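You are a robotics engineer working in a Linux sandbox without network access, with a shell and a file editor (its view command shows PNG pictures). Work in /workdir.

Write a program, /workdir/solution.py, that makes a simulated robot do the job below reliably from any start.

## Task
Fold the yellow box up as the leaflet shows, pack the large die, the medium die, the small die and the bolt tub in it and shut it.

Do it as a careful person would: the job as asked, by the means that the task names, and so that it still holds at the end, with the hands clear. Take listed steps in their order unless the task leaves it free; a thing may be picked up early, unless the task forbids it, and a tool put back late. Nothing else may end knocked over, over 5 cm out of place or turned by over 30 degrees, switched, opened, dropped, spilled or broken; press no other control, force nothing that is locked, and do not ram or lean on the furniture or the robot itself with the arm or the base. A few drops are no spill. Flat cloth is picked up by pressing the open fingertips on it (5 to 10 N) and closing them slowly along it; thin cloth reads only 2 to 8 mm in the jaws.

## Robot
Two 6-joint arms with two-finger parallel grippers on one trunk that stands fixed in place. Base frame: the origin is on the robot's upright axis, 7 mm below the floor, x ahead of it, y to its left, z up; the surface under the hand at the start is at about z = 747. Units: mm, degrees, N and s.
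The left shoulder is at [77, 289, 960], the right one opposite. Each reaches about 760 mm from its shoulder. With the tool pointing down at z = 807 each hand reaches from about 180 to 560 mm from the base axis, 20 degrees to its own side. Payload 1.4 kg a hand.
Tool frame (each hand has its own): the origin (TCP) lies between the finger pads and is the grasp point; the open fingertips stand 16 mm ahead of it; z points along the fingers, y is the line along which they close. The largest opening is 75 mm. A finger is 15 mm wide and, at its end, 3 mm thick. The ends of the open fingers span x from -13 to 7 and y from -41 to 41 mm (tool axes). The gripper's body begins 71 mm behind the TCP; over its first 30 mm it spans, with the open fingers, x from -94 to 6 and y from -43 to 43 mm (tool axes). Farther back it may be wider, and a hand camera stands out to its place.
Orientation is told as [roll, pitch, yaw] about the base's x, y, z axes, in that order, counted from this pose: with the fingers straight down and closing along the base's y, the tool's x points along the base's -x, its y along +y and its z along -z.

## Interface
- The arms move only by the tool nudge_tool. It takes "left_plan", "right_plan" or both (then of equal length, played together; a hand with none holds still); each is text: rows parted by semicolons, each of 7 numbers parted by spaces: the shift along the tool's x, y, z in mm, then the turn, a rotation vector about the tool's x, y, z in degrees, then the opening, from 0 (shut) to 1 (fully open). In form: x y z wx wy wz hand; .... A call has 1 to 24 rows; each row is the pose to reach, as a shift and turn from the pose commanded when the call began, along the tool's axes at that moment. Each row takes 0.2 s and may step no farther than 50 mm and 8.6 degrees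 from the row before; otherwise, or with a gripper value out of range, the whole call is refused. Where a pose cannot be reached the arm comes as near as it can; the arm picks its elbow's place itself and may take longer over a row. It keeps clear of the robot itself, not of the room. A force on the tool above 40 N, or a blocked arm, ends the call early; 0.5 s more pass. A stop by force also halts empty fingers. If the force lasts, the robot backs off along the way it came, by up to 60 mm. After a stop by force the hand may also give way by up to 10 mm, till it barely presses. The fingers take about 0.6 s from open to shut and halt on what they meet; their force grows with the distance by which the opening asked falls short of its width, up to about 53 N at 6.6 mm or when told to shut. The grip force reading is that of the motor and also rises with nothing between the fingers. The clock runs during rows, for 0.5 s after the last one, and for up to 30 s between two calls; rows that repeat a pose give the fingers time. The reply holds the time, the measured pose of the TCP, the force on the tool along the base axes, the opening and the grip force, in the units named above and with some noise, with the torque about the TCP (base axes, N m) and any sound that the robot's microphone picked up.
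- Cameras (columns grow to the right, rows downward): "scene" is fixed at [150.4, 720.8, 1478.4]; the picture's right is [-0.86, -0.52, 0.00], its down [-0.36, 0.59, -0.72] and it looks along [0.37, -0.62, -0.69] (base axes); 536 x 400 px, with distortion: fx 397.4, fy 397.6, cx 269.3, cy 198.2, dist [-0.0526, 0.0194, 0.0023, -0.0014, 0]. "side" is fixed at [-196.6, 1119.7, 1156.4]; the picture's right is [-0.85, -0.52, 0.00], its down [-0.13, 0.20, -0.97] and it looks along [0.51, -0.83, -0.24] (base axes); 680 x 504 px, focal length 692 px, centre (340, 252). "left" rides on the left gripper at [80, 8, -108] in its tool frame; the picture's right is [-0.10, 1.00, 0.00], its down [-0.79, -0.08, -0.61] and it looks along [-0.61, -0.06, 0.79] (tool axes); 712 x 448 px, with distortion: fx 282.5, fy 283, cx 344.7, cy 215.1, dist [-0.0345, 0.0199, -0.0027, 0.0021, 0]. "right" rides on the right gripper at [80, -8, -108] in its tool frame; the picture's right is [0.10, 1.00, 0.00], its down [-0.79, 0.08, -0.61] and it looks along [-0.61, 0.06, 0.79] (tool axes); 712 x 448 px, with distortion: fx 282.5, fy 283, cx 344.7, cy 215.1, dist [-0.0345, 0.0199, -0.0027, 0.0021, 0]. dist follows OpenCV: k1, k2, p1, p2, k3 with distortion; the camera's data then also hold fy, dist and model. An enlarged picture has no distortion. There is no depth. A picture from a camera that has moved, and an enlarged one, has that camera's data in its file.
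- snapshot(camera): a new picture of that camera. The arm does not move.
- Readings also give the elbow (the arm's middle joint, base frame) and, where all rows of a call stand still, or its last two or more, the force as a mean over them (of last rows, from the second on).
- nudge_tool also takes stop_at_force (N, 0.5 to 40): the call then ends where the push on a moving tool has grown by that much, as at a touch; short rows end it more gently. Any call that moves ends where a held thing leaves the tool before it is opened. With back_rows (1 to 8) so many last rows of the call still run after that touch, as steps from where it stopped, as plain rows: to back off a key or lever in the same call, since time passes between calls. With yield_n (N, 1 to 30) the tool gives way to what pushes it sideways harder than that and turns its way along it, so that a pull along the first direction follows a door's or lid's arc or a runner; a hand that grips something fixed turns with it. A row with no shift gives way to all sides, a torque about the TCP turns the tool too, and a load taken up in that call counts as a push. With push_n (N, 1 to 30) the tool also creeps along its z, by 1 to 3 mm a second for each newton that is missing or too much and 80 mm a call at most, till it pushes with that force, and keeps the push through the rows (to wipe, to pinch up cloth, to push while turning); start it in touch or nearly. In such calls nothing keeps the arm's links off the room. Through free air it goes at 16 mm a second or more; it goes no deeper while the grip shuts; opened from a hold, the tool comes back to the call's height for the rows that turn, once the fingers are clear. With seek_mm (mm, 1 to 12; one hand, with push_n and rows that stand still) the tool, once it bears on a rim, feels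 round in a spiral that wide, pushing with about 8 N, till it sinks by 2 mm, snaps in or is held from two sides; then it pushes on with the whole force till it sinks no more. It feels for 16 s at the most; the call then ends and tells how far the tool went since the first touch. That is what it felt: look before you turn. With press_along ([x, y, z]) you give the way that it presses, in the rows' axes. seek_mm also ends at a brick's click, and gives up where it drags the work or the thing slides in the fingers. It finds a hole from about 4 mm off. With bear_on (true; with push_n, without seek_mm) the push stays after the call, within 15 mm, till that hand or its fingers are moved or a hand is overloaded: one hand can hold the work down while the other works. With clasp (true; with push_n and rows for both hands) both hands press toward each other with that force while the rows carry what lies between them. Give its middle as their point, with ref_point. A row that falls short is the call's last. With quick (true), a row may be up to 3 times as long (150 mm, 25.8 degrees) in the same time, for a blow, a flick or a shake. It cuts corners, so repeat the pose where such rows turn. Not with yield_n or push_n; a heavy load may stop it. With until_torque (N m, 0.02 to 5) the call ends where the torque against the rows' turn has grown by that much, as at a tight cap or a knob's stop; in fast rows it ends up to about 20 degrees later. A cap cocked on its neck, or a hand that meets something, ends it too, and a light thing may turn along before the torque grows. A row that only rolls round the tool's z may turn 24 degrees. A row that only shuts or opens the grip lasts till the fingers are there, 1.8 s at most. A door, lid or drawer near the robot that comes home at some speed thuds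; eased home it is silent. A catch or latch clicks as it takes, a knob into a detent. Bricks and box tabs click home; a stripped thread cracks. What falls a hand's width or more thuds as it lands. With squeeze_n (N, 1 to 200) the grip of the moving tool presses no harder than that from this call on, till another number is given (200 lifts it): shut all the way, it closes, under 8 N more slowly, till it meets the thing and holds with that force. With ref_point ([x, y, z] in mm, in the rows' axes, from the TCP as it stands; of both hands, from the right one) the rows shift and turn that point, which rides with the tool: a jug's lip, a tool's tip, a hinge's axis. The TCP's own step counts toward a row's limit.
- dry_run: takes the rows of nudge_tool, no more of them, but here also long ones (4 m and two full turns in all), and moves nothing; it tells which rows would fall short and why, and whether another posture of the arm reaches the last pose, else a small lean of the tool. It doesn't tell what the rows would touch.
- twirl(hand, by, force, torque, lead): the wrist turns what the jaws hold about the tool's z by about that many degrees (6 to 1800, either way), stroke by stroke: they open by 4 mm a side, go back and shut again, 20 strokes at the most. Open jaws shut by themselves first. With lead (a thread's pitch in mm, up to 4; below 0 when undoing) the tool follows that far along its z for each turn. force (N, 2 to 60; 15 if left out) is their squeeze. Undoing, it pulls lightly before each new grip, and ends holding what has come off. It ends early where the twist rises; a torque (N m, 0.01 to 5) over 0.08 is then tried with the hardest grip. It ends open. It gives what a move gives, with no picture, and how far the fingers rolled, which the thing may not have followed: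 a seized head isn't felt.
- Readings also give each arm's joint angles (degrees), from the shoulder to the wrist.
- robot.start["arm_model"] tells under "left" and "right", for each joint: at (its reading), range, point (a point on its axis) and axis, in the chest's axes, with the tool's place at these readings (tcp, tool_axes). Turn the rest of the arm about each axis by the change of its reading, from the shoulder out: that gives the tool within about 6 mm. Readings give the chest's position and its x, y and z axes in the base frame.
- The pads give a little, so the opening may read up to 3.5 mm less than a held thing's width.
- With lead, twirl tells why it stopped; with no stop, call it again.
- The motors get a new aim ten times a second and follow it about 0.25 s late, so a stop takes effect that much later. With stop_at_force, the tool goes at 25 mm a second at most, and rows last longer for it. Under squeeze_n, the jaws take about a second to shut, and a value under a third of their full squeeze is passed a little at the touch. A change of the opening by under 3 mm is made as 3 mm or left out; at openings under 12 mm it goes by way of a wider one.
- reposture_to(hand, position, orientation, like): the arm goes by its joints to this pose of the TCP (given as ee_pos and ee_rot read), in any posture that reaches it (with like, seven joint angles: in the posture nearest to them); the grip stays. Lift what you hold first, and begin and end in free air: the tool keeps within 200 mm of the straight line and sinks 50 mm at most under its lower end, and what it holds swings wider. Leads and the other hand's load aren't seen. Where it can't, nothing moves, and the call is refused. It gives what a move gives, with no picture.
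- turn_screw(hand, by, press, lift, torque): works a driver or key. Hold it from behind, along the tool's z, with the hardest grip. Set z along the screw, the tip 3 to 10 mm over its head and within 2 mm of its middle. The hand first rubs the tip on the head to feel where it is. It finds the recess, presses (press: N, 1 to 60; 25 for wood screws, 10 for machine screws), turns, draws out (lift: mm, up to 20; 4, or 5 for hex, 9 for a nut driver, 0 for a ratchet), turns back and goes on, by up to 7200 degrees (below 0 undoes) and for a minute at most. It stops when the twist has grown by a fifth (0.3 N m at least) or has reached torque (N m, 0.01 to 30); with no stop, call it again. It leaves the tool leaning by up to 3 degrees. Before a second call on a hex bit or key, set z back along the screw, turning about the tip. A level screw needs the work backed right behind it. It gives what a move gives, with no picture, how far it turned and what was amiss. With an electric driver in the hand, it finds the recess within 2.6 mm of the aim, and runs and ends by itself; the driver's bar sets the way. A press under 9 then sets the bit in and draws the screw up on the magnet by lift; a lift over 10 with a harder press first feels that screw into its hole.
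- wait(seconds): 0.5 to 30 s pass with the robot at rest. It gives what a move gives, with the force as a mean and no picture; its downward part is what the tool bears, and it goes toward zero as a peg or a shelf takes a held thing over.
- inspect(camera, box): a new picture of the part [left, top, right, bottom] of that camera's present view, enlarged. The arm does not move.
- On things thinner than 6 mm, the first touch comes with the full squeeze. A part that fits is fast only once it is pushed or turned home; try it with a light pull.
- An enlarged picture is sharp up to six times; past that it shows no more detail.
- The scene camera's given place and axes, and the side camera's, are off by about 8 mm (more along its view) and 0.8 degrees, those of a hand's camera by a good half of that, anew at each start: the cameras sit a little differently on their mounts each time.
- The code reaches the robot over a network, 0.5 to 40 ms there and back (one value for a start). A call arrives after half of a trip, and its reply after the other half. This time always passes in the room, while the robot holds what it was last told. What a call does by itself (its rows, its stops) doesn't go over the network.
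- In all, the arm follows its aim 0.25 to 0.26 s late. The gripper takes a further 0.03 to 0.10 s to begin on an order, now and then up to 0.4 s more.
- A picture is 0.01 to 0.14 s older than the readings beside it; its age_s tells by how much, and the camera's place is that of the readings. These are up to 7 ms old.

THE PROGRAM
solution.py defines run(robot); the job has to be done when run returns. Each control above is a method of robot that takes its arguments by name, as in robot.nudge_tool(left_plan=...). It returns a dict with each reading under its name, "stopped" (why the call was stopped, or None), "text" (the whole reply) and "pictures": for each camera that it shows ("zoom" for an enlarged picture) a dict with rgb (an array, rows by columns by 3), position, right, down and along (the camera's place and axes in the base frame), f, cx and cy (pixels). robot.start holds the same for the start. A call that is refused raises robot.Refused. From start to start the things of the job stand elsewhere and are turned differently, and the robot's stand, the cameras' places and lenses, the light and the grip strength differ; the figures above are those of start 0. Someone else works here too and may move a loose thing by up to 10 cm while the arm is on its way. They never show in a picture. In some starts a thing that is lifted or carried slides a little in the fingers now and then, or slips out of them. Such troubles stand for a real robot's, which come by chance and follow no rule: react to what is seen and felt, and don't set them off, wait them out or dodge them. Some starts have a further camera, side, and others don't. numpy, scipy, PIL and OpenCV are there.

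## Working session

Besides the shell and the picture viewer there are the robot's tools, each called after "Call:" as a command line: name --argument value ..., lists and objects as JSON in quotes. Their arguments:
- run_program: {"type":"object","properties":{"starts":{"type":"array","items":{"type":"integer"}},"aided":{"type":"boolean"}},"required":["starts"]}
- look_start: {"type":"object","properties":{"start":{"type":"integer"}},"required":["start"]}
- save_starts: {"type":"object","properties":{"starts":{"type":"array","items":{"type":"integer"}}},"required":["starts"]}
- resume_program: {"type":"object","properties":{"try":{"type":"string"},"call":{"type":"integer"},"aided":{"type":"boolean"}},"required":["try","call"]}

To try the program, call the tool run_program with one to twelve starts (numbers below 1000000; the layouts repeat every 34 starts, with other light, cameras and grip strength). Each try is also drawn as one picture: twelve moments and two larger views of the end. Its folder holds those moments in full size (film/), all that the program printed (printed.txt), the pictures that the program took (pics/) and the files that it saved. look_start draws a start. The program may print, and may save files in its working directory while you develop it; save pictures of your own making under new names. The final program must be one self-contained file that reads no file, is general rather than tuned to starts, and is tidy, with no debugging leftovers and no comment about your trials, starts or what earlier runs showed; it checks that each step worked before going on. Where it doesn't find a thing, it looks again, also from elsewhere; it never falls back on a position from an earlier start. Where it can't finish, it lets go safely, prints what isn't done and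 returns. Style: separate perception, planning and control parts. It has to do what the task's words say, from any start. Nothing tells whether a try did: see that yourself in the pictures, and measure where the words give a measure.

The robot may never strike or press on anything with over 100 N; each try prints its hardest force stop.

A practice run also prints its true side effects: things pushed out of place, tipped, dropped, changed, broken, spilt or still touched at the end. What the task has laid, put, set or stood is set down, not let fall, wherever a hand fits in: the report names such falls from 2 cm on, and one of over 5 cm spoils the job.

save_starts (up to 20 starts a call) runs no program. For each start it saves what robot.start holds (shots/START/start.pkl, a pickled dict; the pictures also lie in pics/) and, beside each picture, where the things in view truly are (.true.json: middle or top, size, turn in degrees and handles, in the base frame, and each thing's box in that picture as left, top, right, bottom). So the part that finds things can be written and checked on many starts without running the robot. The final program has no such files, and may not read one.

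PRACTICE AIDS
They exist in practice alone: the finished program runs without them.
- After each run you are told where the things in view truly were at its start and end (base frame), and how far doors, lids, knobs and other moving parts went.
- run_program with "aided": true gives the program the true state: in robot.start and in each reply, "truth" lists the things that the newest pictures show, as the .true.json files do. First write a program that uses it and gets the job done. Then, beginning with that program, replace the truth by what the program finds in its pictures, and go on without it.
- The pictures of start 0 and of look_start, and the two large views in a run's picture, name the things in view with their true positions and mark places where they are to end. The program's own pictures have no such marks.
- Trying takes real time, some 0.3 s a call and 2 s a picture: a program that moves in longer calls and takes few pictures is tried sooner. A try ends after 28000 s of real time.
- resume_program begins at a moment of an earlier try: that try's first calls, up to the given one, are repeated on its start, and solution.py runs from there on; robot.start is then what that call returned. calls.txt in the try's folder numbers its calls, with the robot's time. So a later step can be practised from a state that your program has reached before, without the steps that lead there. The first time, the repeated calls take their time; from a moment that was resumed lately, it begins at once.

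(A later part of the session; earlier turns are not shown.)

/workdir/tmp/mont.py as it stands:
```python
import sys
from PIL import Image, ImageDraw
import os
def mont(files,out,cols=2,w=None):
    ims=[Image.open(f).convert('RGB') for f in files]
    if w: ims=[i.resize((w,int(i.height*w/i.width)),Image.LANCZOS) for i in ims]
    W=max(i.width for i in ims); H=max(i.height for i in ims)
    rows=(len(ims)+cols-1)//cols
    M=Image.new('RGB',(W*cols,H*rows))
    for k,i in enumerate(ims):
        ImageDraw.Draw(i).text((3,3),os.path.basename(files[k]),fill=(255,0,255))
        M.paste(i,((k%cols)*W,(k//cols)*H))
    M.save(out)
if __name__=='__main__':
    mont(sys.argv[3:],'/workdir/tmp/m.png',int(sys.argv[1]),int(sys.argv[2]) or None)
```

```bash
cd /workdir && cat tmp/f1.py
```

```text
def hinge_frame(B,name,along=0,folds={}):
    parent,pt,ax,_=PANELS[name]
    P=B@panel_poses(folds)[parent]
    h=np.array([*ax,0.]); up=np.array([0,0,1.]); out=np.cross(up,h)
    p=np.array([*pt,1.5])+np.abs(h)*along
    return P@pose(np.array([out,-h,up]).T,p)   # x out, z up, folding turns about -y
def hand_at(H,p,lean,flip,tip=(0,0,16),beta=0):
    """tip: (x, outward, z) in hand"""
    c=np.array([np.cos(np.radians(lean)),0,np.sin(np.radians(lean))]); z=rot(c,beta)@np.array([c[2],0,-c[0]]); y=flip*c
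    R=np.array([np.cross(y,z),y,z]).T
    return H@pose(R,np.array([p[0],0,p[1]])-R@np.array([tip[0],tip[1]*flip,tip[2]]))
def un(phi):
    c,s=np.cos(np.radians(phi)),np.sin(np.radians(phi)); return np.array([c,s]),np.array([-s,c])
def two_point(H,L,phi,lean,s,flip,press=3,extra=0):
    u,n=un(phi); E=L*u-1.5*n; r=np.radians(phi-lean)
    w=min(75,(3+s*np.cos(r))/np.sin(r)+extra)
    return Step(hand_at(H,E,lean,flip,(0,w/2,16-s)),w if w>4 else 0,force=(0,0,-press))
def face(H,d,phi,flip,width=None,press=3,beta=0):
    u,n=un(phi); return Step(hand_at(H,d*u,phi-90,flip,beta=beta),width,force=(0,0,-press))
def rep(R,rig,B,H,tag,pic=True,**k):
    a=k.pop('arm',rig.left); T=inv(H)@a.pose; A=inv(H)@a.aim
    print(tag,'tip',apply(T,TIP),'dev',apply(T,TIP)-apply(A,TIP),'op',a.opening,'ff',rig.reply[a.hand+'_finger_force'],'F',H[:3,:3].T@np.array(rig.reply[a.hand+'_wrist_force']),end=' ')
    return shot(R,B,'',at=k.get('at',(-70,0,30)),size=k.get('size',100))
NAMES={'left side':'near_side','right side':'far_side','left front ear':'near_front_ear','left back ear':'near_back_ear','right front ear':'far_front_ear','right back ear':'far_back_ear','front wall':'front','wall top':'top','inner wall':'inner','back wall':'back','lid':'lid','left lid wing':'near_wing','right lid wing':'far_wing','lid flap':'flap'}
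SHORT={'near_side':'ns','far_side':'fs','near_front_ear':'nfe','near_back_ear':'nbe','far_front_ear':'ffe','far_back_ear':'fbe','near_wing':'nw','far_wing':'fw'}
class X: pass
HIDE=set()
def see(tag=None,cam='scene',zoom=None):
    r=X.R.snapshot(camera=cam) if zoom is None else X.R.inspect(camera=cam,box=zoom)
    T={t['name'].replace('yellow box ',''):t for t in r.get('truth',[])}
    if 'yellow box' in T: KEEP['B']=KEEP['M']@true_box(T)
    F=KEEP['F']=dict(KEEP.get('F',{}))
    for n,t in T.items():
        if 'now' in t: F[NAMES.get(n,n)]=t['now']
    B=KEEP['B']; X.T=T
    if tag is not None: print(tag,'#%d'%X.R.ncalls(),'box %.0f %.0f yaw %.1f'%(B[0,3],B[1,3],yaw_of(B)),'tilt',T.get('yellow box',{}).get('tilt'),' '.join('%s=%.0f'%(SHORT.get(n,n),v) for n,v in F.items() if abs(v)>1.5 and n not in HIDE))
    return B,F
def pic(tag,at=(0,0,30),size=150,cam='side'):
    v=View(dict(X.R.start['pictures'][cam],rgb=np.zeros((4,4,3),np.uint8)))
    p=apply(KEEP['B'],at); u=v.project(p); w=size*v.f[0]/np.linalg.norm(p-v.pose[:3,3])
    return see(tag,cam,[int(u[0]-w),int(u[1]-w*.75),int(u[0]+w),int(u[1]+w*.75)])
def st(a,H=None):
    H=KEEP['B'] if H is None else H
    T=inv(H)@a.pose; A=inv(H)@a.aim; r=X.rig.reply
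    return '%s tip %s dev %s op %.1f ff %.0f F %s'%(a.hand[0],apply(T,TIP),apply(T,TIP)-apply(A,TIP),a.opening,r[a.hand+'_finger_force'],H[:3,:3].T@np.array(r[a.hand+'_wrist_force']))
def begin(robot):
    X.R=Rec(robot); X.rig,k=load_state(X.R,BLOB); return X.rig,X.rig.left,X.rig.right
def up(a,h=60): return pose(p=(0,0,h))@a.aim
def best_flip(a,fn):
    c=[]
    for f in(1,-1):
        T=fn(f); q=a.q_aim.copy()
        for _ in range(3): q,m=a.solve(T,q)
        c.append((m+abs(q[5])/100,f))
    return min(c)[1]

def lean_of(a,H):
    T=inv(H)@a.pose; return np.degrees(np.arctan2(T[0,2],-T[2,2]))
def pinch_lift(a,name,L,along,f,inner=14,roll=21,press=20,squeeze=10):
    rig=X.rig; B,F=KEEP['B'],KEEP['F']; H=hinge_frame(B,name,along,F); phi=F.get(name,0)
    w=min(75,L+inner+8); lean=-np.degrees(3/w)-0.6
    P=lambda z,lean,w,force=0,width=None:Step(hand_at(H,(-inner,z),lean,f,(0,-w/2,16)),width,force=(0,0,-force))
    if apply(inv(H)@a.aim,TIP)[2]>45 or abs(apply(inv(H)@a.aim,TIP)[1])>20: rig.go({a:[up(a,30),P(50,lean,w,0,w)]},150)
    rig.go({a:P(8+L*np.sin(np.radians(phi)),lean,w,0,w)},80,squeeze_n=200); rig.settle(a,tolerance=2)
    rig.go({a:[P(1.5,lean,w),P(1.5,lean,w,press)]},25)
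    def level(need):
        nonlocal lean
        for _ in range(3):
            drop=-a.opening*np.sin(np.radians(lean_of(a,H)))
            if drop>need or phi>5: break
            lean-=1+np.degrees((need-drop)/w); rig.go({a:P(1.5,lean,w,press)},60)
        return drop
    d0=level(2.5)
    rig.go({a:[P(1.5,lean,w-k,press,0) for k in np.linspace(1,6,9)]},60,squeeze_n=squeeze)
    w=a.opening; d1=level(2.0)
    print(' ',name,'drop %.1f %.1f lean %.1f'%(d0,d1,lean),st(a,H))
    if w>25: rig.go({a:[P(1.5,roll,w,press)]},110); see('  rolled op %.0f'%a.opening)
    rig.go({a:P(1.5,roll/2,w,press/3)},80); rig.go({a:[P(1.5,roll/2,w+k,0,w+k) for k in (5,10,15)]+[P(25,0,w+15)]},80,squeeze_n=200); see('  lifted')

def two_point(H,L,phi,lean,s,flip,press=3,extra=0,beta=0,rise=0,speed=None):
    u,n=un(phi); E=L*u-1.5*n; r=np.radians(phi-lean)
    w=min(75-extra,(3+s*np.cos(r))/np.sin(r)); s-=6*abs(np.sin(np.radians(beta)))
    return Step(pose(p=rise*H[:3,2])@hand_at(H,E-s*un(lean+90)[0]-w/2*un(lean)[0],lean,flip,beta=beta),w+extra if w+extra>3.5 else 0,force=(0,0,-press),speed=speed)
class Hold:
    def __init__(s,a,H,L,f,beta,phi):
        T=inv(H)@a.pose; p=apply(T,TIP); s.a,s.L,s.f,s.beta,s.phi=a,L,f,beta,phi
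        s.d=p[2]/np.sin(np.radians(phi)); s.H=H@pose(p=(p[0]-s.d*np.cos(np.radians(phi)),p[1],0))
        s.s=L-s.d+6*abs(np.sin(np.radians(beta)))
    def at(s,phi,press=3,rise=0):
        q=face(s.H,s.d,phi,s.f,press=press,beta=s.beta); q.T=pose(p=(0,0,rise))@q.T; return q
    def turn(s,phi,speed=100,press=3):
        X.rig.go({s.a:[s.at(p,press) for p in np.linspace(s.phi,phi,int(abs(phi-s.phi)/12)+2)[1:]]},speed,squeeze_n=200); s.phi=phi
    def carry(s,H):
        A=s.at(s.phi,0,8); s.H=H
        X.rig.go({s.a:[A,s.at(s.phi,0,8)]},70,squeeze_n=200); X.rig.settle(s.a,tolerance=3); q=s.at(s.phi,1); q.speed=30; X.rig.go({s.a:q})
    def let_go(s,rest):
        lean=s.phi-90; rest=min(rest,s.phi-1)
        P=lambda p,**k:two_point(s.H,s.L,p,lean,s.s,s.f,beta=s.beta,press=0,**k)
        X.rig.go({s.a:[P(p,rise=(s.phi-p)/8,extra=10) for p in np.linspace(s.phi,rest,4)[1:]]+[P(rest,extra=20,rise=(s.phi-rest)/8),P(rest,extra=20,rise=s.s+12)]},80); see('  let go')
def grip_panel(a,name,L,along,f,s,lean=0,beta=0):
    rig=X.rig; B,F=KEEP['B'],KEEP['F']; H=hinge_frame(B,name,along,F); phi=F[name]
    s=min(s,(L*np.sin(np.radians(phi))-2.5)/np.cos(np.radians(lean)))
    P=lambda p,**k:two_point(H,L,p,lean,s,f,beta=beta,**k)
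    rig.go({a:P(phi,extra=16,press=0,rise=s+8)},120,squeeze_n=200); rig.settle(a,tolerance=2)
    rig.go({a:[P(phi,extra=14,press=0,rise=6),P(phi,extra=14,press=1,speed=20)]},50)
    path=[P(phi,extra=9),P(phi,extra=4),P(phi)]+[P(p) for p in phi+(90+lean-phi)*np.linspace(0,1,int((90+lean-phi)/4)+2)[1:]**1.4]+[P(90+lean)]*2
    widths=[q.width for q in path]
    for q,w in zip(path[3:],widths[2:]): q.width=w
    rig.go({a:path},60,squeeze_n=28)
    h=Hold(a,H,L,f,beta,90+lean); see('  gripped s=%.0f/%.0f '%(s,h.s)+st(a,H)); return h
def raise_panel(a,name,L,along,f,inner=14,need=13):
    for k in range(5):
        phi=KEEP['F'].get(name,0)
        if L*np.sin(np.radians(phi))>need: return
        pinch_lift(a,name,L,along,f,inner,roll=26 if phi<4 else 30)
    raise RuntimeError('no lift')

def cosd(a): return np.cos(np.radians(a))
def sind(a): return np.sin(np.radians(a))
def sweep(a,name,L,along,f,goal,lean=35,beta=0,press=22):
    rig=X.rig; B,F=KEEP['B'],KEEP['F']; H=hinge_frame(B,name,along,F); phi=F[name]
    d=min(L+4,75-L*cosd(phi)-11)
    def width(phi,l):
        if phi<=90+l: return d*cosd(l)+L*cosd(phi-l)+1.5
        return d*cosd(l)-(d*sind(l)*sind(phi-90-l)-1.5)/cosd(phi-90-l)
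    def P(l,w,z=1.5,force=press,**k): return Step(hand_at(H,(-d,z+6*abs(sind(beta))),l,f,(0,-w/2,16),beta),w,force=(0,0,-force),**k)
    rig.go({a:[up(a,10),P(2,75,L+15,0)]},150,squeeze_n=200); rig.settle(a,tolerance=2)
    rig.go({a:[P(2,75,10,0),P(2,75,1.5,0,speed=25),P(2,75,speed=25)]},70); print('  pinned d=%.0f'%d,st(a,H))
    path=[P(l,min(75,width(p,l))) for p,l in zip(np.linspace(phi,90+lean,9),np.linspace(2,lean,9))]
    path+=[P(lean,max(0,width(p,lean)-1)) for p in np.linspace(90+lean,goal,7)[1:]]
    rig.go({a:path},60); pic('  swept '+st(a,H),size=170)
    rig.go({a:path[::-2]+[P(2,75,1.5,0),P(2,75,L+15,0)]},80); see('  done')

def other_of(a): return X.rig.arms[a is X.rig.left]
def balls_now(a): return arm_balls(a,a.q_aim,a.grip*75)
def travel(a,T,width=None,height=110):
    rig=X.rig; z=KEEP['B'][2,3]+height
    lift=lambda T:pose(p=(0,0,max(0,z-apply(T,TIP)[2])))@T
    rig.go({a:lift(a.aim)},150)
    q0=a.q_aim.copy(); q1,m=a.solve(lift(T)); g0=a.grip; g1=g0 if width is None else width/75
    n=int(np.max(np.abs(q1-q0)/[3.5,4,4,6,6,7]))+2
    rig.play({a:[(q0+(q1-q0)*s,g0+(g1-g0)*s,np.zeros(6)) for s in np.arange(1,n+1)/n]},squeeze_n=200)
    if not a.anchored: rig.anchor(a,q1)
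def raised(without=()):
    p=box_points(KEEP['B'],KEEP['F'],without); return p[p[:,2]>KEEP['B'][2,3]+8]
def pin(a,p,away=None,force=22):
    rig=X.rig; B=KEEP['B']; tip=apply(B,(*p,3))
    paths=poses_of(ATTITUDES[:,None],tip+np.array([[0,0,0],[0,0,100.]]))
    cost=TILTS/40
    if away is not None: cost=cost-3*ATTITUDES[:,:,2]@(B[:3,:3]@-np.array([*away,0.]))
    k,c=choose(a,paths,0,cost,raised()); T=paths[k,0]; T=pose(p=(0,0,6*abs(T[2,0])))@T
    travel(a,T,0); rig.go({a:pose(p=(0,0,15))@T},120); rig.settle(a,tolerance=3)
    rig.go({a:[Step(T),Step(T,force=(0,0,-force))]},25); print('  pin cost %.1f tilt %d'%(c,TILTS[k]),st(a))
def unpin(a): X.rig.go({a:[Step(a.aim),up(a,100)]},120)
def ear_paths(name,angles,radius=40,height=30):
    B,F=KEEP['B'],KEEP['F']; side=PANELS[name][0]; sx=np.sign(PANELS[side][1][0]); sy=np.sign(PANELS[name][1][1])
    hb=hand_balls(0,'left'); hb=hb[hb[:,2]>-1]; rel=turned(ATTITUDES[:,None],hb[:,:3]-TIP)
    out=[]
    for phi in angles:
        P=B@panel_poses({**F,name:phi})[name]; n=P[:3,2]
        c=apply(P,(sx*(86.5+height),sy*(68.1+radius),0))
        out.append(poses_of(ATTITUDES,c-n*(rel@n+hb[:,3]).max(1)[:,None]))
    return np.stack(out,1)
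def push_ear(a,name,goal):
    rig=X.rig; B,F=KEEP['B'],KEEP['F']; phi=F.get(name,0)
    angles=np.linspace(phi-14,goal,10); paths=ear_paths(name,angles)
    hb=hand_balls(0,'left'); hb=hb[(hb[:,2]>-10)]; 
    dig=0
    for j in range(0,10,3):
        P=inv(B@panel_poses({**F,name:angles[j]})[name])@paths[:,j]
        dig=np.maximum(dig,(turned(P[:,None,:3,:3],hb[:,:3])[...,2]+P[:,None,2,3]+hb[:,3]).max(1))
    k,c=choose(a,paths[:,::3],0,TILTS/30+dig/12,raised((name,)),balls_now(other_of(a)),14); path=list(paths[k])
    print('  ear cost %.1f tilt %d dig %.0f'%(c,TILTS[k],dig[k]))
    travel(a,path[0],0); rig.go({a:pose(p=(0,0,30))@path[0]},120); rig.settle(a,tolerance=3)
    rig.go({a:path},60); pic('  pushed '+st(a),size=170)
    rig.go({a:path[-2:-5:-1]+[pose(p=(0,0,50))@path[-5]]},80); see('  done')

def arc_step(H,f,rad,phi,lean,w,beta=0,radial=0,down=0,tang=0,z=0,x=0,**k):
    u,n=un(phi); p=rad*u-1.5*n; F=-radial*u+tang*n
    return Step(hand_at(H,(p[0]+x,p[1]+z+6*abs(sind(beta))),lean,f,(0,w/2 if w else -2.5,16),beta),w,force=H[:3,:3]@[F[0],0,F[1]-down],**k)
def lift_edge(a,name,L,along,f,goal=75,lean=-15,beta=0,w=75,push=12):
    rig=X.rig; H=hinge_frame(KEEP['B'],name,along)
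    P=lambda rad,phi,**k:arc_step(H,f,rad,phi,lean,w,beta,**k)
    travel(a,P(L+8,0).T,w)
    rig.go({a:P(L+8,0,z=9)},100); rig.settle(a,tolerance=2)
    rig.go({a:[P(L+8,0,z=-1.5),P(L+8,0,down=6,z=-1.5),P(L,0,radial=push,down=6,z=-1.5),P(L,0,radial=push,down=12,z=-1.5)]},25)
    path=[P(L,0,radial=push,down=3)]+[P(L,p,radial=push*max(.3,1-p/70),tang=p*3/L) for p in np.linspace(10,goal,6)]
    rig.go({a:path},50); see('  lifted '+st(a,H))
    rig.go({a:[P(L,goal*.7),P(L,goal*.4),P(L,goal*.4,x=6),P(L,goal*.4,x=6,z=40)]},60); see('  done')
def push_over(a,name,L,along,f,goal,lean=-10,beta=0,k=3.0,extra=0):
    rig=X.rig; H=hinge_frame(KEEP['B'],name,along); r=L-13; phi=KEEP['F'][name]
    P=lambda rad,phi,**k:arc_step(H,f,rad,phi,lean,0,beta,**k)
    dz=-min(16,L*sind(phi)-3)
    travel(a,P(L,phi,x=12).T,0,70); rig.go({a:P(L,phi,x=12,z=5)},100); rig.settle(a,tolerance=3)
    path=[P(L,phi,x=12,z=dz)]+[P(L,p,z=dz,tang=k*(p-phi)/L) for p in np.arange(phi,80,15)]
    path+=[P(r,p,tang=min(k*p,2.4*k*(p-phi))/r+extra*np.clip((p-130)/15,0,1)) for p in np.linspace(max(90,phi),goal,6)]
    rig.go({a:path},50); pic('  folded '+st(a,H),at=(*PANELS[name][1],30))
    rig.go({a:[P(r,p) for p in np.linspace(goal,goal*.55-15,5)]},60); rig.go({a:up(a,40)}); see('  done')
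def roll_front(a,f,along=0):
    rig=X.rig; H=hinge_frame(KEEP['B'],'front',along); F=KEEP['F']
    def point(fa,b,r): return 48.1*un(fa)[0]+6.8*un(fa+b/2)[0]+r*un(fa+b)[0]-1.5*un(fa+b)[1]
    def P(p,lean,w,force=(0,0),**k): return Step(hand_at(H,p,lean,f,(0,-w/2-1,16)),w,force=H[:3,:3]@[force[0],0,force[1]],at=np.array([0,-f*(w/2+1),16]),**k)
    a0,b0=F['front'],F['top']+F['inner']; r=30
    show=lambda t:pic(t+' '+st(a,H),at=(0,-70,30),size=120)
    return H,point,P,show

def ear_paths(name,angles,radius=44,height=11):
    B,F=KEEP['B'],KEEP['F']; side=PANELS[name][0]; sx=np.sign(PANELS[side][1][0]); sy=np.sign(PANELS[name][1][1])
    hb=hand_balls(0,'left'); hb=hb[hb[:,2]>-30]
    R0=np.concatenate([ATTITUDES[TILTS<=30]]*3); spin=np.repeat([0,.4,.8],len(R0)//3); tilt=np.tile(TILTS[TILTS<=30],3)
    out=[]; high=[]
    for phi in angles:
        R=np.array([rot('z',sx*sy*(phi-30)*s) for s in (0,.4,.8)]).repeat(len(R0)//3,0)@R0
        P=B@panel_poses({**F,name:phi})[name]; n=P[:3,2]; e=P[:3,1]
        rel=turned(R[:,None],hb[:,:3]-TIP); depth=rel@n+hb[:,3]; w=np.exp((depth-depth.max(1)[:,None])/1.5); w/=w.sum(1)[:,None]
        c=apply(P,(sx*(86.5+height),sy*(68.1+radius),0))
        touch=(rel*w[...,None]).sum(1)
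        out.append(poses_of(R,c-n*depth.max(1)[:,None]-e*(touch@e)[:,None])); high.append(touch[:,2])
    return np.stack(out,1),np.stack(high,1),tilt,spin
def push_ear(a,name,goal):
    rig=X.rig; B,F=KEEP['B'],KEEP['F']; phi=F.get(name,0)
    angles=np.linspace(phi-14,goal,13); paths,high,tilt,spin=ear_paths(name,angles)
    early=high[:,(angles>5)&(angles<60)].mean(1)
    k,c=choose(a,paths[:,::3],0,tilt/30+early/5+high.mean(1)/20+spin,raised((name,)),balls_now(other_of(a)),10); path=list(paths[k])
    print('  ear cost %.1f tilt %d spin %.1f high'%(c,tilt[k],spin[k]),high[k].round())
    travel(a,path[0],0); rig.go({a:pose(p=(0,0,45))@path[0]},120); rig.settle(a,tolerance=3)
    rig.go({a:path},60); pic('  pushed '+st(a),size=170)
    rig.go({a:path[-2:-6:-1]+[pose(p=(0,0,60))@path[-6]]},80); see('  done')

def lift_edge(a,name,L,along,f,goal=75,lean=-6,beta=0,w=72,push=12):
    rig=X.rig; H=hinge_frame(KEEP['B'],name,along)
    P=lambda rad,phi,**k:arc_step(H,f,rad,phi,lean,w,beta,**k)
    travel(a,P(L+8,0).T,w)
    rig.go({a:P(L+8,0,z=9)},100); rig.settle(a,tolerance=2,rounds=2)
    rig.go({a:[P(L+8,0,z=-1.5),P(L+8,0,down=7,z=-1.5)]},25)
    rig.go({a:[P(L-1,0,radial=3,down=7,z=-1.5),P(L,0,radial=push,down=7,z=-1.5),P(L,0,radial=push,down=15,z=-1.5)]},20)
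    path=[P(L,0,radial=push),P(L,8,radial=push,speed=25)]+[P(L,p,radial=push*max(.3,1-p/70),tang=p*3/L) for p in np.linspace(16,goal,6)]
    rig.go({a:path},50); see('  lifted '+st(a,H))
    rig.go({a:[P(L,goal*.7),P(L,goal*.4),P(L,goal*.4,x=6),P(L,goal*.4,x=6,z=40)]},60); see('  done')

def pin2(a,ps,works,force=22):
    rig=X.rig; B=KEEP['B']; o=other_of(a); c,r=arm_balls(o,o.angles(np.array(works)),72); bl=(c.reshape(-1,3),np.tile(r,len(c)))
    best=(-1e9,)
    for p in ps:
        P=poses_of(ATTITUDES,apply(B,(*p,3)[:3])); qr=a.angles(P); ok=(a.slack(qr)>8)&(qr[:,2]>45)&(a.slack(a.angles(pose(p=(0,0,110))@P))>4)
        br=arm_balls(a,qr[ok],0); g=(cKDTree(raised()).query(br[0])[0]-br[1]).min(1)
        c=np.minimum(clearance(br,bl),80)-1000*(g<8)-TILTS[ok]/4-1000*(trunk_clearance(br)<15)
        if c.max()>best[0]: best=(c.max(),p,P[ok][c.argmax()])
    T=best[2]; T=pose(p=(0,0,6*abs(T[2,0])))@T
    travel(a,T,0); rig.go({a:pose(p=(0,0,15))@T},120); rig.settle(a,tolerance=3)
    rig.go({a:[Step(T),Step(T,force=(0,0,-force))]},25); print('  pin',best[:2],st(a))
def park(a):
    travel(a,pose(TOOL_DOWN,(330,450 if a.hand=="left" else -420,950)),height=200)
def works(name,along,f,L=40.1):
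    H=hinge_frame(KEEP['B'],name,along); return [pose(p=(0,0,z))@T for z in (0,100) for T in(arc_step(H,f,L+8,0,-6,72).T,arc_step(H,f,L+12,0,-10,0).T,arc_step(H,f,L,170,-10,0).T)]

def pinch2(a,name,L,along,f,roll=30,press=20,squeeze=12,beta=0,l0=-8,l1=4):
    rig=X.rig; H=hinge_frame(KEEP['B'],name,along); zb=6*abs(sind(beta))
    def P(x,z,lean,w,side,down=0,radial=0,width=None,**k):
        return Step(hand_at(H,(x,z+zb),lean,f,(0,side*w/2,16),beta),w if width is None else width,force=H[:3,:3]@[-radial,0,-down],at=np.array([0,f*side*w/2,16]),**k)
    travel(a,P(L+7,0,l0,75,1).T,75)
    rig.go({a:P(L+7,8,l0,75,1)},100); rig.settle(a,tolerance=2,rounds=2)
    rig.go({a:[P(L+7,-1.5,l0,75,1),P(L+7,-1.5,l0,75,1,4),P(L-4,-1.5,l0,75,1,4,4),P(L-4,-1.5,l0,75,1,4),P(L-4,-1.5,l0,75,1,press)]},25)
    see('  butted '+st(a,H))
    n=int((75-L-5)/3.2); ws=75-3.2*np.arange(1,n+1); path=[]
    for w,l in zip(ws,np.linspace(l0,l1,n)): path+=[P(L-4-w/2,0,l,w,0,press)]*2
    rig.go({a:path},100,squeeze_n=squeeze); w=a.opening; see('  closed '+st(a,H))
    x=apply(inv(H)@a.pose,(0,-f*w/2,16))[0]
    rig.go({a:[P(x,1.5,l1,w,-1,press,width=w-8),P(x,1.5,roll,w,-1,press,width=w-12)]},60); see('  rolled '+st(a,H))
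    rig.go({a:P(x,1.5,roll/2,w,-1,press/3,width=w-8)},80); rig.go({a:[P(x,1.5,roll/2,w+k,-1) for k in (5,10,15)]+[P(x,25,0,w+15,-1)]},80,squeeze_n=200); see('  lifted')

def pinch2(a,name,L,along,f,roll=30,press=24,squeeze=12,beta=0,w=None):
    rig=X.rig; H=hinge_frame(KEEP['B'],name,along); zb=6*abs(sind(beta)); w=w or min(72,L+26)
    def P(x,z,lean,w,side,down=0,width=None,at=None,**k):
        return Step(hand_at(H,(x,z+zb),lean,f,(0,side*w/2,16),beta),w if width is None else width,force=(0,0,-down),at=np.array([0,f*(side if at is None else at)*w/2,16]),**k)
    def centre():
        r=rig.reply; F=H[:3,:3].T@r[a.hand+'_wrist_force']; return (H[:3,1]@r[a.hand+'_torque']*1000+16*F[0])/max(F[2],8)/a.opening
    lean=-7; x=L+7
    travel(a,P(x,0,lean,w,1).T,w)
    rig.go({a:P(x,8,lean,w,1)},100); rig.settle(a,tolerance=2,rounds=2)
    rig.go({a:[P(x,-1.5,lean,w,1),P(x,-1.5,lean,w,1,press)]},25); log=['%.2f'%(centre()+.5)]
    x-=w; lean=-4.5; held=False
    for k in range(24):
        rig.go({a:[P(x,1.5,lean,w,-1,press,at=0)]},100,squeeze_n=squeeze); share=centre()+.5; log.append('%.1f/%.0f:%.2f'%(lean,a.opening,share))
        if rig.reply[a.hand+'_finger_force']>squeeze*.7 and a.opening>w+2: held=True; break
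        lean+=np.clip(2*(.6-share),-1,1)
        if .3<share<.85: lean+=np.degrees(3/w-3/(w-3.2)); w-=3.2
        if w<L-3: break
    print('  ',*log); w=a.opening; see('  closed '+st(a,H))
    rig.go({a:[P(x,1.5,lean+3,w,-1,press,width=w-8),P(x,1.5,roll,w,-1,press,width=w-10)]},60); see('  rolled '+st(a,H))
    rig.go({a:P(x,1.5,roll/2,w,-1,press/3,width=w-8)},80); rig.go({a:[P(x,1.5,roll/2,w+k,-1) for k in (5,10,15)]+[P(x,25,0,w+15,-1)]},80,squeeze_n=200); see('  lifted')
def sweep2(a,name,L,along,f,goal,lean=35,beta=0,press=24):
    rig=X.rig; B,F=KEEP['B'],KEEP['F']; H=hinge_frame(B,name,along,F); phi=F[name]
    d=min(L+5,75-L*cosd(phi)-9)
    def width(phi,l):
        if phi<=90+l: return d*cosd(l)+L*cosd(phi-l)+1.5
        return d*cosd(l)-(d*sind(l)*sind(phi-90-l)-1.5)/cosd(phi-90-l)
    def P(l,w,z=1.5,force=press,**k): return Step(hand_at(H,(-d,z+6*abs(sind(beta))),l,f,(0,-w/2,16),beta),w,force=(0,0,-force),at=np.array([0,-f*w/2,16]),**k)
    l0=np.clip(np.degrees((L*sind(phi)-18)/75),0,12)
    travel(a,P(l0,75).T,75,70); rig.go({a:P(l0,75,L*sind(phi)+8,0)},150,squeeze_n=200); rig.settle(a,tolerance=2)
    rig.go({a:[P(l0,75,10,0),P(l0,75,1.5,0,speed=25),P(l0,75,speed=25)]},70); print('  pinned d=%.0f'%d,st(a,H))
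    top=min(goal,90+lean)
    path=[P(l,min(75,width(p,l))) for p,l in zip(np.linspace(phi,top,9),np.linspace(l0,lean,9))]
    if goal>top: path+=[P(lean,max(0,width(p,lean)-1)) for p in np.linspace(top,min(goal,160),5)[1:]]
    if goal>160: path+=[P(20,18),P(8,18),P(4,18)]
    rig.go({a:path},60); pic('  swept '+st(a,H),at=(0,200,20),size=170)
    rig.go({a:path[::-2]+[P(l0,75,1.5,0),P(l0,75,L+15,0)]},80); see('  done')

def bend(a,name,L,along,f,goal=180,lean=35,beta=0,press=24,squeeze=13):
    rig=X.rig; B,F=KEEP['B'],KEEP['F']; H=hinge_frame(B,name,along); phi=F.get(name,0); zb=6*abs(sind(beta))
    flat=L*sind(phi)<4; edge=L*cosd(phi)+1.5
    d=min(20 if flat else L+5,75-edge-8); w=min(75,d+edge+(7 if flat else 12))
    def P(l,w,z=1.5,down=press,width=None,at=-1,**k):
        return Step(hand_at(H,(-d,z+zb),l,f,(0,-w/2,16),beta),w if width is None else width,force=(0,0,-down),at=np.array([0,f*at*w/2,16]),**k)
    def share():
        r=rig.reply; F=H[:3,:3].T@r[a.hand+'_wrist_force']; return .5+(H[:3,1]@r[a.hand+'_torque']*1000+16*F[0])/max(F[2],8)/a.opening
    def width(phi,l):
        if phi<=90+l: return d*cosd(l)+L*cosd(phi-l)+1.5
        return d*cosd(l)-(d*sind(l)*sind(phi-90-l)-1.5)/cosd(phi-90-l)
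    l=-7 if flat else np.interp(phi,[5,20,60,90],[-1,1,2,15]); z=w*sind(7)-1.5 if flat else -1
    travel(a,P(l,w).T,w,70); rig.go({a:P(l,w,z+max(10,L*sind(phi)+5),0)},120); rig.settle(a,tolerance=2,rounds=2)
    rig.go({a:[P(l,w,z+8,0),P(l,w,z-1,0,speed=25),P(l,w,z,at=1 if flat else -1,speed=25)]},70); log=['%.2f'%share()]
    if flat:
        for l in np.arange(-5,2,.7):
            rig.go({a:P(l,w,at=0)}); log.append('%.1f:%.2f'%(l,share()))
            if share()>.4: break
    print('  d=%.0f'%d,*log,st(a,H))
    rig.go({a:[P(l-.3,w-k,width=max(0,d+edge-14),at=-.3) for k in (2,4,6,7,7,7)]},squeeze_n=squeeze); w0=a.opening; see('  closed %.2f '%share()+st(a,H))
    s=max(1.5,L*sind(phi-l)-d*sind(l)); path=[]; least=max(0,width(min(goal,160),lean))
    for m in np.linspace(l,lean,8)[1:]:
        k=(s+d*sind(m))/L; wm=max(least,width(m+np.degrees(np.arcsin(k)) if k<.85 else m+90,m)); path.append(P(m,wm,width=max(least,wm-10)))
    rig.go({a:path},60); see('  rolled '+st(a,H))
    if k>.7:
        rig.go({a:[P(lean,v) for v in np.linspace(wm,least,6)[1:]]},60); see('  swept '+st(a,H))
        if goal>160 and a.opening<least+5: rig.go({a:[P(20,18),P(6,18,at=0)]},60); see('  pressed '+st(a,H)); rig.go({a:P(25,18)},80); lean=25
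    rig.go({a:[P(lean,v,down=press*(1-t),width=v+3) for v,t in zip(np.linspace(a.opening,72,6),np.linspace(0,1,6))]+[P(lean,75,20,0),P(0,75,L+15,0)]},90,squeeze_n=200); see('  done')

def ear_pose(name,phi,f,h=28,r=43,side=None):
    B,F=KEEP['B'],KEEP['F']; s=PANELS[name][0]; sx=np.sign(PANELS[s][1][0]); sy=np.sign(PANELS[name][1][1])
    P=B@panel_poses({s:side or F[s],name:phi})[name]; z=np.array([-sx,0,0.]); x=np.array([0,f*sy,0.]); R=np.array([x,np.cross(z,x),z]).T
    return P@pose(R,np.array([sx*(86.5+h),sy*(68.1+r),1.5])-R@TIP)
def turn_ear(a,name,goal=168):
    rig=X.rig; F=KEEP['F']; phi=F.get(name,0); angles=np.linspace(phi,goal,17); best=(-1,); ob=balls_now(other_of(a))
    for f in(-1,1):
        T=np.array([ear_pose(name,p,f) for p in angles]); q=a.angles(T); ok=(a.slack(q)>5)&(clearance(arm_balls(a,q,20),ob)>40)
        n=len(ok) if ok.all() else ok.argmin(); print('  ear',f,n,q[[0,8,-1]][:,[2,5]].round().tolist(),clearance(arm_balls(a,q,20),ob).min().round())
        if n>best[0]: best=(n,f,T[:n])
    n,f,T=best
    travel(a,T[0],30,80); rig.go({a:pose(p=(0,0,32))@T[0]},100); rig.settle(a,tolerance=2)
    rig.go({a:T[0]},50); rig.settle(a,tolerance=2,rounds=2); rig.set_grip({a:0},squeeze_n=20); see('  gripped '+st(a))
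    rig.go({a:list(T[1:])},80); pic('  turned '+st(a),cam='scene')
    back=min(angles[n-1],.61*angles[n-1]+8); Ts=[ear_pose(name,p,f) for p in np.linspace(angles[n-1],back,6)]
    rig.go({a:Ts[1:]+[Step(Ts[-1],w) for w in(10,20,30)]+[pose(p=(0,0,40))@Ts[-1]]},80,squeeze_n=200); see('  done')

def lift_lid(a,f=1,goal=55):
    rig=X.rig; B,F=KEEP['B'],KEEP['F']
    def T(b,d=22):
        H=hinge_frame(B,'flap',0,{'back':b}); return hand_at(H,d*un(F['flap']-b/3)[0],F['flap']-b/3-90,f)
    travel(a,T(0),30,80); rig.go({a:T(0,55)},100); rig.settle(a,tolerance=2); rig.go({a:T(0)},50); rig.set_grip({a:0},squeeze_n=25); see('  gripped '+st(a))
    rig.go({a:[T(b) for b in np.linspace(0,goal,8)[1:]]},80); see('  raised '+st(a))
    r=.61*goal-8
    rig.go({a:[T(b) for b in np.linspace(goal,r,4)[1:]]+[Step(T(r),w) for w in(10,20,30)]+[T(r,70)]},80,squeeze_n=200); see('  done')

def hold_front(a,along=0,beta=0,f=-1,down=12):
    rig=X.rig; H=hinge_frame(KEEP['B'],'front',along); C=lambda w,z,d=0:Step(hand_at(H,(-3.4,z),0,f,beta=beta),w,force=(0,0,-d))
    travel(a,C(35,30).T,35,80); rig.go({a:C(35,62)},100); rig.settle(a,tolerance=2); rig.go({a:C(35,25)},60); rig.set_grip({a:0},squeeze_n=30); rig.go({a:C(0,25,down)},30)
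def release(a,w=35):
    rig=X.rig; T=a.aim; rig.go({a:[Step(T)]+[Step(T,v) for v in(w/2,w,w)]+[up(a,50)]},80,squeeze_n=200)
def lift_lid(a,f=-1,goal=70,name='near_wing',b0=35):
    rig=X.rig; B,F=KEEP['B'],KEEP['F']; phi=F[name]
    def T(b,d=20):
        H=hinge_frame(B,name,200,{'back':b}); return hand_at(H,d*un(phi)[0],phi-90,f,beta=b0)
    print('  z axis',B[:3,:3].T@T(0)[:3,2],a.slack(a.angles(np.array([T(b) for b in(0,30,goal)]))),clearance(arm_balls(a,a.angles(np.array([T(b) for b in(0,30,goal)])),20),balls_now(other_of(a))))
    assert clearance(arm_balls(a,a.angles(np.array([T(b) for b in(0,30,goal)])),20),balls_now(other_of(a))).min()>30
    travel(a,T(0),30,80); rig.go({a:T(0,55)},100); rig.settle(a,tolerance=2); rig.go({a:T(0)},50); rig.set_grip({a:0},squeeze_n=25); see('  gripped '+st(a))
    rig.go({a:[T(b) for b in np.linspace(0,goal,8)[1:]]},80); pic('  raised '+st(a),(0,80,60),200,'scene')
    r=.61*goal-8
    rig.go({a:[T(b) for b in np.linspace(goal,r,4)[1:]]+[Step(T(r),w) for w in(10,20,30)]+[T(r,70)]},80,squeeze_n=200); see('  done')
```

```bash
cd /workdir && cat tmp/dev.py tmp/state.py tmp/build.py tmp/last.sh tmp/e17.py tmp/e3.py tmp/lib.py
```

```text
import pickle
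np.set_printoptions(precision=1,suppress=True,linewidth=200)
class Rec:
    def __init__(s,robot): s.r=robot; s.n0=0; s.start=robot.start; s.Refused=robot.Refused; s.log=[('start',{},s.strip(robot.start))]
    def strip(s,r):
        d={k:v for k,v in r.items() if k not in('pictures','text')}
        d['pictures']={c:{k:v for k,v in p.items() if k!='rgb'} for c,p in r.get('pictures',{}).items()}
        return d
    def __getattr__(s,n):
        f=getattr(s.r,n)
        def g(**k):
            s.log.append((n,k,{})); r=f(**k); s.log[-1]=(n,k,s.strip(r))
            for key in r:
                if key not in KNOWN and n not in('snapshot','inspect') and not key.startswith(('left_','right_')) and 'joints allow' not in key: print('  [%d]'%s.ncalls(),key,r[key])
            return r
        return g
    def ncalls(s): return s.n0+sum(1 for l in s.log if l[0] not in('note','start'))
    def note(s,**k): s.log.append(('note',k,None))
    def save(s): pickle.dump(s.log,open('log.pkl','wb')); pickle.dump(STATES,open('states.pkl','wb'))
KNOWN={'stops so far','stopped','text','t','chest position','chest axes','truth','pictures'}
import base64,zlib
def dump_state(rig,**k):
    pickle.dump(([dict(a.__dict__,chain=None) for a in rig.arms],k),open('state_%d.pkl'%rig.robot.ncalls(),'wb')); print('STATE at call',rig.robot.ncalls())
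import copy
STATES={}; KEEP={}
_send=Rig.send
def _send2(self,*a,**k):
    r=_send(self,*a,**k)
    if hasattr(self.robot,'ncalls'): STATES[self.robot.ncalls()]=copy.deepcopy(([dict(a.__dict__,chain=None) for a in self.arms],dict(KEEP)))
    return r
Rig.send=_send2
def load_state(R,blob):
    st0,(arms,k),n=pickle.loads(zlib.decompress(base64.b64decode(blob)))
    now=R.start; R.start=st0; R.n0=n
    for h in('left','right','scene'): st0['pictures'][h]['rgb']=np.zeros((4,4,3),np.uint8)
    rig=Rig(R)
    for a,d in zip(rig.arms,arms): d.pop('chain'); d.pop('lag'); a.__dict__.update(d)
    KEEP.update(k); rig.reply=now
    return rig,k
def tip_pose(B,p,R,tip=TIP):
    Rw=B[:3,:3]@R@TOOL_DOWN
    return pose(Rw,apply(B,p)-Rw@np.asarray(tip,float))
def tr(R,tag='',cam='scene',zoom=None):
    r=R.snapshot(camera=cam) if zoom is None else R.inspect(camera=cam,box=zoom)
    T={t['name'].replace('yellow box ',''):t for t in r.get('truth',[])}
    b=T.get('yellow box',{})
    print(tag,'#%d'%R.ncalls(),b.get('centre'),b.get('yaw'),b.get('tilt'),{''.join(w[0] for w in n.split()):t['now'] for n,t in T.items() if 'now' in t and abs(t['now'])>0.5})
    return T
def shot(R,B,tag,cam='side',at=(0,0,30),size=200):
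    v=View(R.start['pictures'][cam]) if 'rgb' in R.start['pictures'][cam] else View(dict(R.start['pictures'][cam],rgb=np.zeros((4,4,3),np.uint8)))
    p=apply(B,at); u=v.project(p); w=size*v.f[0]/np.linalg.norm(p-v.pose[:3,3])
    return tr(R,tag,cam,[int(u[0]-w),int(u[1]-w*.75),int(u[0]+w),int(u[1]+w*.75)])
def where(rig,B,tag=''):
    print(tag,*['%s tip %s dev %s op %.0f'%(a.hand[0],apply(inv(B)@a.pose,TIP).round(1),(apply(inv(B)@a.pose,TIP)-apply(inv(B)@a.aim,TIP)).round(1),a.opening) for a in rig.arms])
HINGE={'left side':(-86.5,0),'right side':(86.5,0),'front wall':(0,-71.5),'back wall':(0,71.5)}
def true_box(T):
    b=T['yellow box']; c=np.array(b['centre'],float); yaw=b['yaw']
    a=[(np.array(HINGE[n]),np.array(T[n]['pivot'][:2])-c[:2]) for n in HINGE if n in T]
    if len(a)>1:
        A=np.array([x[0] for x in a]); P=np.array([x[1] for x in a]); A=np.vstack([A,[0,0]]); P=np.vstack([P,[0,0]])
        Am,Pm=A.mean(0),P.mean(0); H=(A-Am).T@(P-Pm); y2=np.degrees(np.arctan2(H[0,1]-H[1,0],H[0,0]+H[1,1]))
        yaw=np.clip(y2,yaw-.5,yaw+.5) if abs(y2-yaw)<5 else yaw
        c[:2]+=Pm-rot('z',yaw)[:2,:2]@Am
    return level_pose(c[0],c[1],c[2]-1.5,yaw)
"""build.py exp.py [run call]: concatenates src + dev + experiment, embedding a saved state."""
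import sys,pickle,base64,zlib,glob,os
os.chdir('/workdir')
parts=open('src/ORDER').read().split()
s=''.join(open(f'src/{p}.py').read()+'\n\n' for p in parts)+open('tmp/dev.py').read()+open('tmp/state.py').read()
if len(sys.argv)>2:
    d=glob.glob(f'runs/{sys.argv[2]}_*')[0]; n=int(sys.argv[3]); seed=d.split('start')[-1].split('_')[0]
    st=[pickle.load(open(f,'rb'))[0][2] for f in sorted(glob.glob(f'runs/*_start{seed}/log.pkl')+glob.glob(f'runs/*_start{seed}_*/log.pkl'))]
    st=[x for x in st if x.get('t')==0][0]
    if os.path.exists(f'{d}/state_{n}.pkl'): S=pickle.load(open(f'{d}/state_{n}.pkl','rb'))
    else:
        A=pickle.load(open(f'{d}/states.pkl','rb')); S=A[max(k for k in A if k<=n)]
    s+='BLOB=%r\n'%base64.b64encode(zlib.compress(pickle.dumps((st,S,n))))
import re
e=re.sub(r"^exec_(\w+)$",lambda m:open("tmp/"+m.group(1)+".py").read(),open("tmp/"+sys.argv[1]).read(),flags=re.M)
open("solution.py","w").write(s+e)
compile(open('solution.py').read(),'s','exec')
#!/bin/bash
# montage of the zoom pictures of the newest run: last.sh cols width [sed range]
cd /workdir/runs/$(ls /workdir/runs | sort -n | tail -1)
python3 -c "from PIL import Image;Image.new(\"L\",(8,8)).save(\"/workdir/tmp/m.png\")"; python3 /workdir/tmp/mont.py 2>/dev/null $1 $2 $(ls pics/*zoom.png | tail -n $3)
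exec_f1
def run(robot):
    rig,a,Rr=begin(robot)
    try:
        B,F=see('start'); HIDE.update(n for n in F if 'back' not in n and 'wing' not in n and n not in('flap','lid')); f=1
        park(a); hold_front(Rr,-50,30); lift_lid(a,1,65,'far_wing',-45); park(a); B,F=see('rest')
        H=hinge_frame(B,'back',0)
        def pt(b,l,s=110): return 48.1*un(b)[0]+s*un(b+l)[0]-1.5*un(b+l)[1]
        def P(p,lean=-40,force=(0,0)): return Step(hand_at(H,p,lean,f,(0,-2,16)),0,force=H[:3,:3]@[force[0],0,force[1]])
        e=pt(F['back'],F['lid'],133); p0=e-25*un(50)[0]
        rig.go({a:[P(p0+[40,90],-20),P(p0+[25,0]),P(p0)]},80)
        rig.go({a:[P(pt(b,b/3,133)-25*un(50)[0]) for b in(35,45)]},60); pic('45 '+st(a),(0,80,60),200,'scene')
        rig.go({a:[P(pt(b,15)) for b in(55,70,80,88)]},60); pic('88 '+st(a),(0,80,60),200,'scene')
        for l,lean in((25,-40),(35,-40),):
            rig.go({a:P(pt(90,l),lean,2*un(90+l)[1])},50); pic('%d '%l+st(a),(0,20,60),150,'scene')
    finally: X.R.save()
def run(robot):
    R=Rec(robot)
    try:
        rig=Rig(R); L,Rr=rig.arms
        v=View(robot.start['pictures']['scene']); B,sc=search_blank(v,741)
        B=B@pose(p=(0,0,-3))
        for a in rig.arms: rig.anchor(a)
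        S=[]
        def sight(a):
            v=rig.look(a); cam,n,H=fit_camera_to_blank(v,inv(B)@v.pose)
            if n>150: S.append((a,a.q.copy(),cam))
        for a,views in ((L,[(-40,0,90,0,10,0),(-60,30,70,-40,0,15),(20,20,80,-70,0,0),(30,-20,70,-70,-15,-15),(-60,-40,70,30,0,-15),(-50,0,130,0,-20,0)]),
                        (Rr,[(-60,-30,70,40,0,15),(-40,-40,70,0,-5,5),(0,-60,70,70,-10,0),(30,-60,70,70,-15,-15),(-60,-60,70,-10,0,15),(-50,-40,130,0,-20,0)])):
            for k,(x,y,z,yaw,p,r) in enumerate(views):
                try: rig.go({a:tip_pose(B,(x,y,z),rot('z',yaw)@rot('y',p)@rot('x',r))},160)
                except Unreachable as e: print(e); continue
                if k==0: calibrate_mount(rig,a)
                sight(a)
                B,res=calibrate_arms(S,B)
            rig.go({a:tip_pose(B,(-30,220 if a is L else -200,150),np.eye(3))},160)
        print(len(res),np.abs(res*[1.5,1.5,1.5,.35,.35,.35]).max(0)); print(B[:3,3],yaw_of(B),L.offset,Rr.offset)
        T=tr(R)
        dump_state(rig,B=B,M=B@inv(true_box(T)))
    finally: R.save()
import json,pickle,glob,os,sys
from PIL import Image
for _f in open('/workdir/src/ORDER').read().split():
    if os.path.exists(f'/workdir/src/{_f}.py'): exec(open(f'/workdir/src/{_f}.py').read())
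sys.path.insert(0,'/workdir/tmp')
from truth import truth,start
from mont import mont
np.set_printoptions(precision=1,suppress=True,linewidth=200)
def loadpic(f):
    d=json.load(open(f[:-4]+'.json')); d['rgb']=np.array(Image.open(f).convert('RGB')); return d
def loadview(f): return View(loadpic(f))
def save(a,f='/workdir/tmp/m.png'): Image.fromarray(a).save(f)
exec(open('/workdir/tmp/state.py').read())
class Fake:
    def __init__(s,st): s.start=st
def offline(run,n):
    d=glob.glob(f'/workdir/runs/{run}_*')[0]; seed=int(d.split('start')[-1].split('_')[0])
    rig=Rig(Fake(start(seed%34))); arms,k=pickle.load(open(f'{d}/state_{n}.pkl','rb'))
    for a,dd in zip(rig.arms,arms): dd.pop('chain'); a.__dict__.update(dd)
    return rig,k
def clr(rig,TL,TR,ol=75,orr=0):
    ql,ml=rig.left.solve(TL); qr,mr=rig.right.solve(TR)
    return round(clearance(arm_balls(rig.left,ql,ol),arm_balls(rig.right,qr,orr))),round(ml),round(mr)
def offline(run,n):
    d=glob.glob(f'/workdir/runs/{run}_*')[0]; seed=int(d.split('start')[-1].split('_')[0])
    rig=Rig(Fake(start(seed%34)))
    if os.path.exists(f'{d}/state_{n}.pkl'): arms,k=pickle.load(open(f'{d}/state_{n}.pkl','rb'))
    else:
        A=pickle.load(open(f'{d}/states.pkl','rb')); arms,k=A[max(j for j in A if j<=n)]
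    for a,dd in zip(rig.arms,arms): dd.pop('chain'); a.__dict__.update(dd)
    return rig,k
exec(open('/workdir/tmp/f1.py').read())
```

```bash
cd /workdir && tail -12 runs/085_start10/printed.txt; tail -8 runs/085_start10/calls.txt | cut -c1-150; bash tmp/last.sh 3 500 5
```

```text
start #595 box 393 95 yaw 11.5 tilt 0 flap=97 inner=90 nw=99 top=89 front=89 fw=97 nfe=90 nbe=88 ns=92 fs=89 fbe=88 ffe=90
  z axis [ 0.1 -0.7 -0.7] [22.2 40.7 18.6] [210.9 135.7  50.2]
  gripped l tip [ 78.9 201.2  18. ] dev [-0.8  1.2 -3.4] op 1.9 ff 56 F [-0.7 -0.3  2.6] #614 box 394 94 yaw 11.8 tilt 0 flap=97 nw=99 fw=96 nbe=88 fbe=88
  raised l tip [ 78.9 114.3 125.1] dev [-1.3  5.8 -1.3] op 2.2 ff 24 F [-4.3  6.  -2. ] #616 box 393 94 yaw 12.1 tilt 0 lid=8 flap=97 nw=99 back=58 fw=96 nbe=88 fbe=88
  done #618 box 393 94 yaw 12.1 tilt 0 flap=97 nw=99 back=19 fw=96 nbe=88 fbe=88
rest #621 box 393 94 yaw 12.0 tilt 0 flap=97 nw=99 back=19 fw=96 nbe=88 fbe=88
45 l tip [ -2.8 159.8 127.8] dev [-2.8  1.  -1.8] op 0.0 ff 43 F [ 0.6  1.7 -3.2] #624 box 393 94 yaw 12.1 tilt 0 lid=7 flap=97 nw=99 back=52 fw=96 nbe=88 fbe=88
88 l tip [ -0.3  52.5 151.8] dev [-0.4  1.2 -4. ] op 0.0 ff 43 F [-3.6  2.1  0.2] #626 box 393 94 yaw 12.1 tilt 0 lid=11 flap=97 nw=99 back=52 fw=96 nbe=90 fbe=88
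25 l tip [ -0.8  27.9 145. ] dev [-0.9 -0.  -3.7] op 0.0 ff 43 F [-4.8  4.   1.3] #628 box 393 94 yaw 12.1 tilt 0 lid=25 flap=97 nw=98 back=90 fw=96 nbe=90 fbe=88
35 l tip [ -1.   13.4 136.7] dev [-1.   2.3 -2.6] op 0.0 ff 43 F [-3.7  2.8  1.4] #630 box 393 94 yaw 12.1 tilt 0 lid=34 flap=110 nw=98 back=90 fw=96 nbe=90 fbe=88
623 981.8 s nudge_tool
624 981.9 s inspect
625 984.8 s nudge_tool
626 984.9 s inspect
627 986.2 s nudge_tool
628 986.3 s inspect
629 987.4 s nudge_tool
630 987.5 s inspect
```

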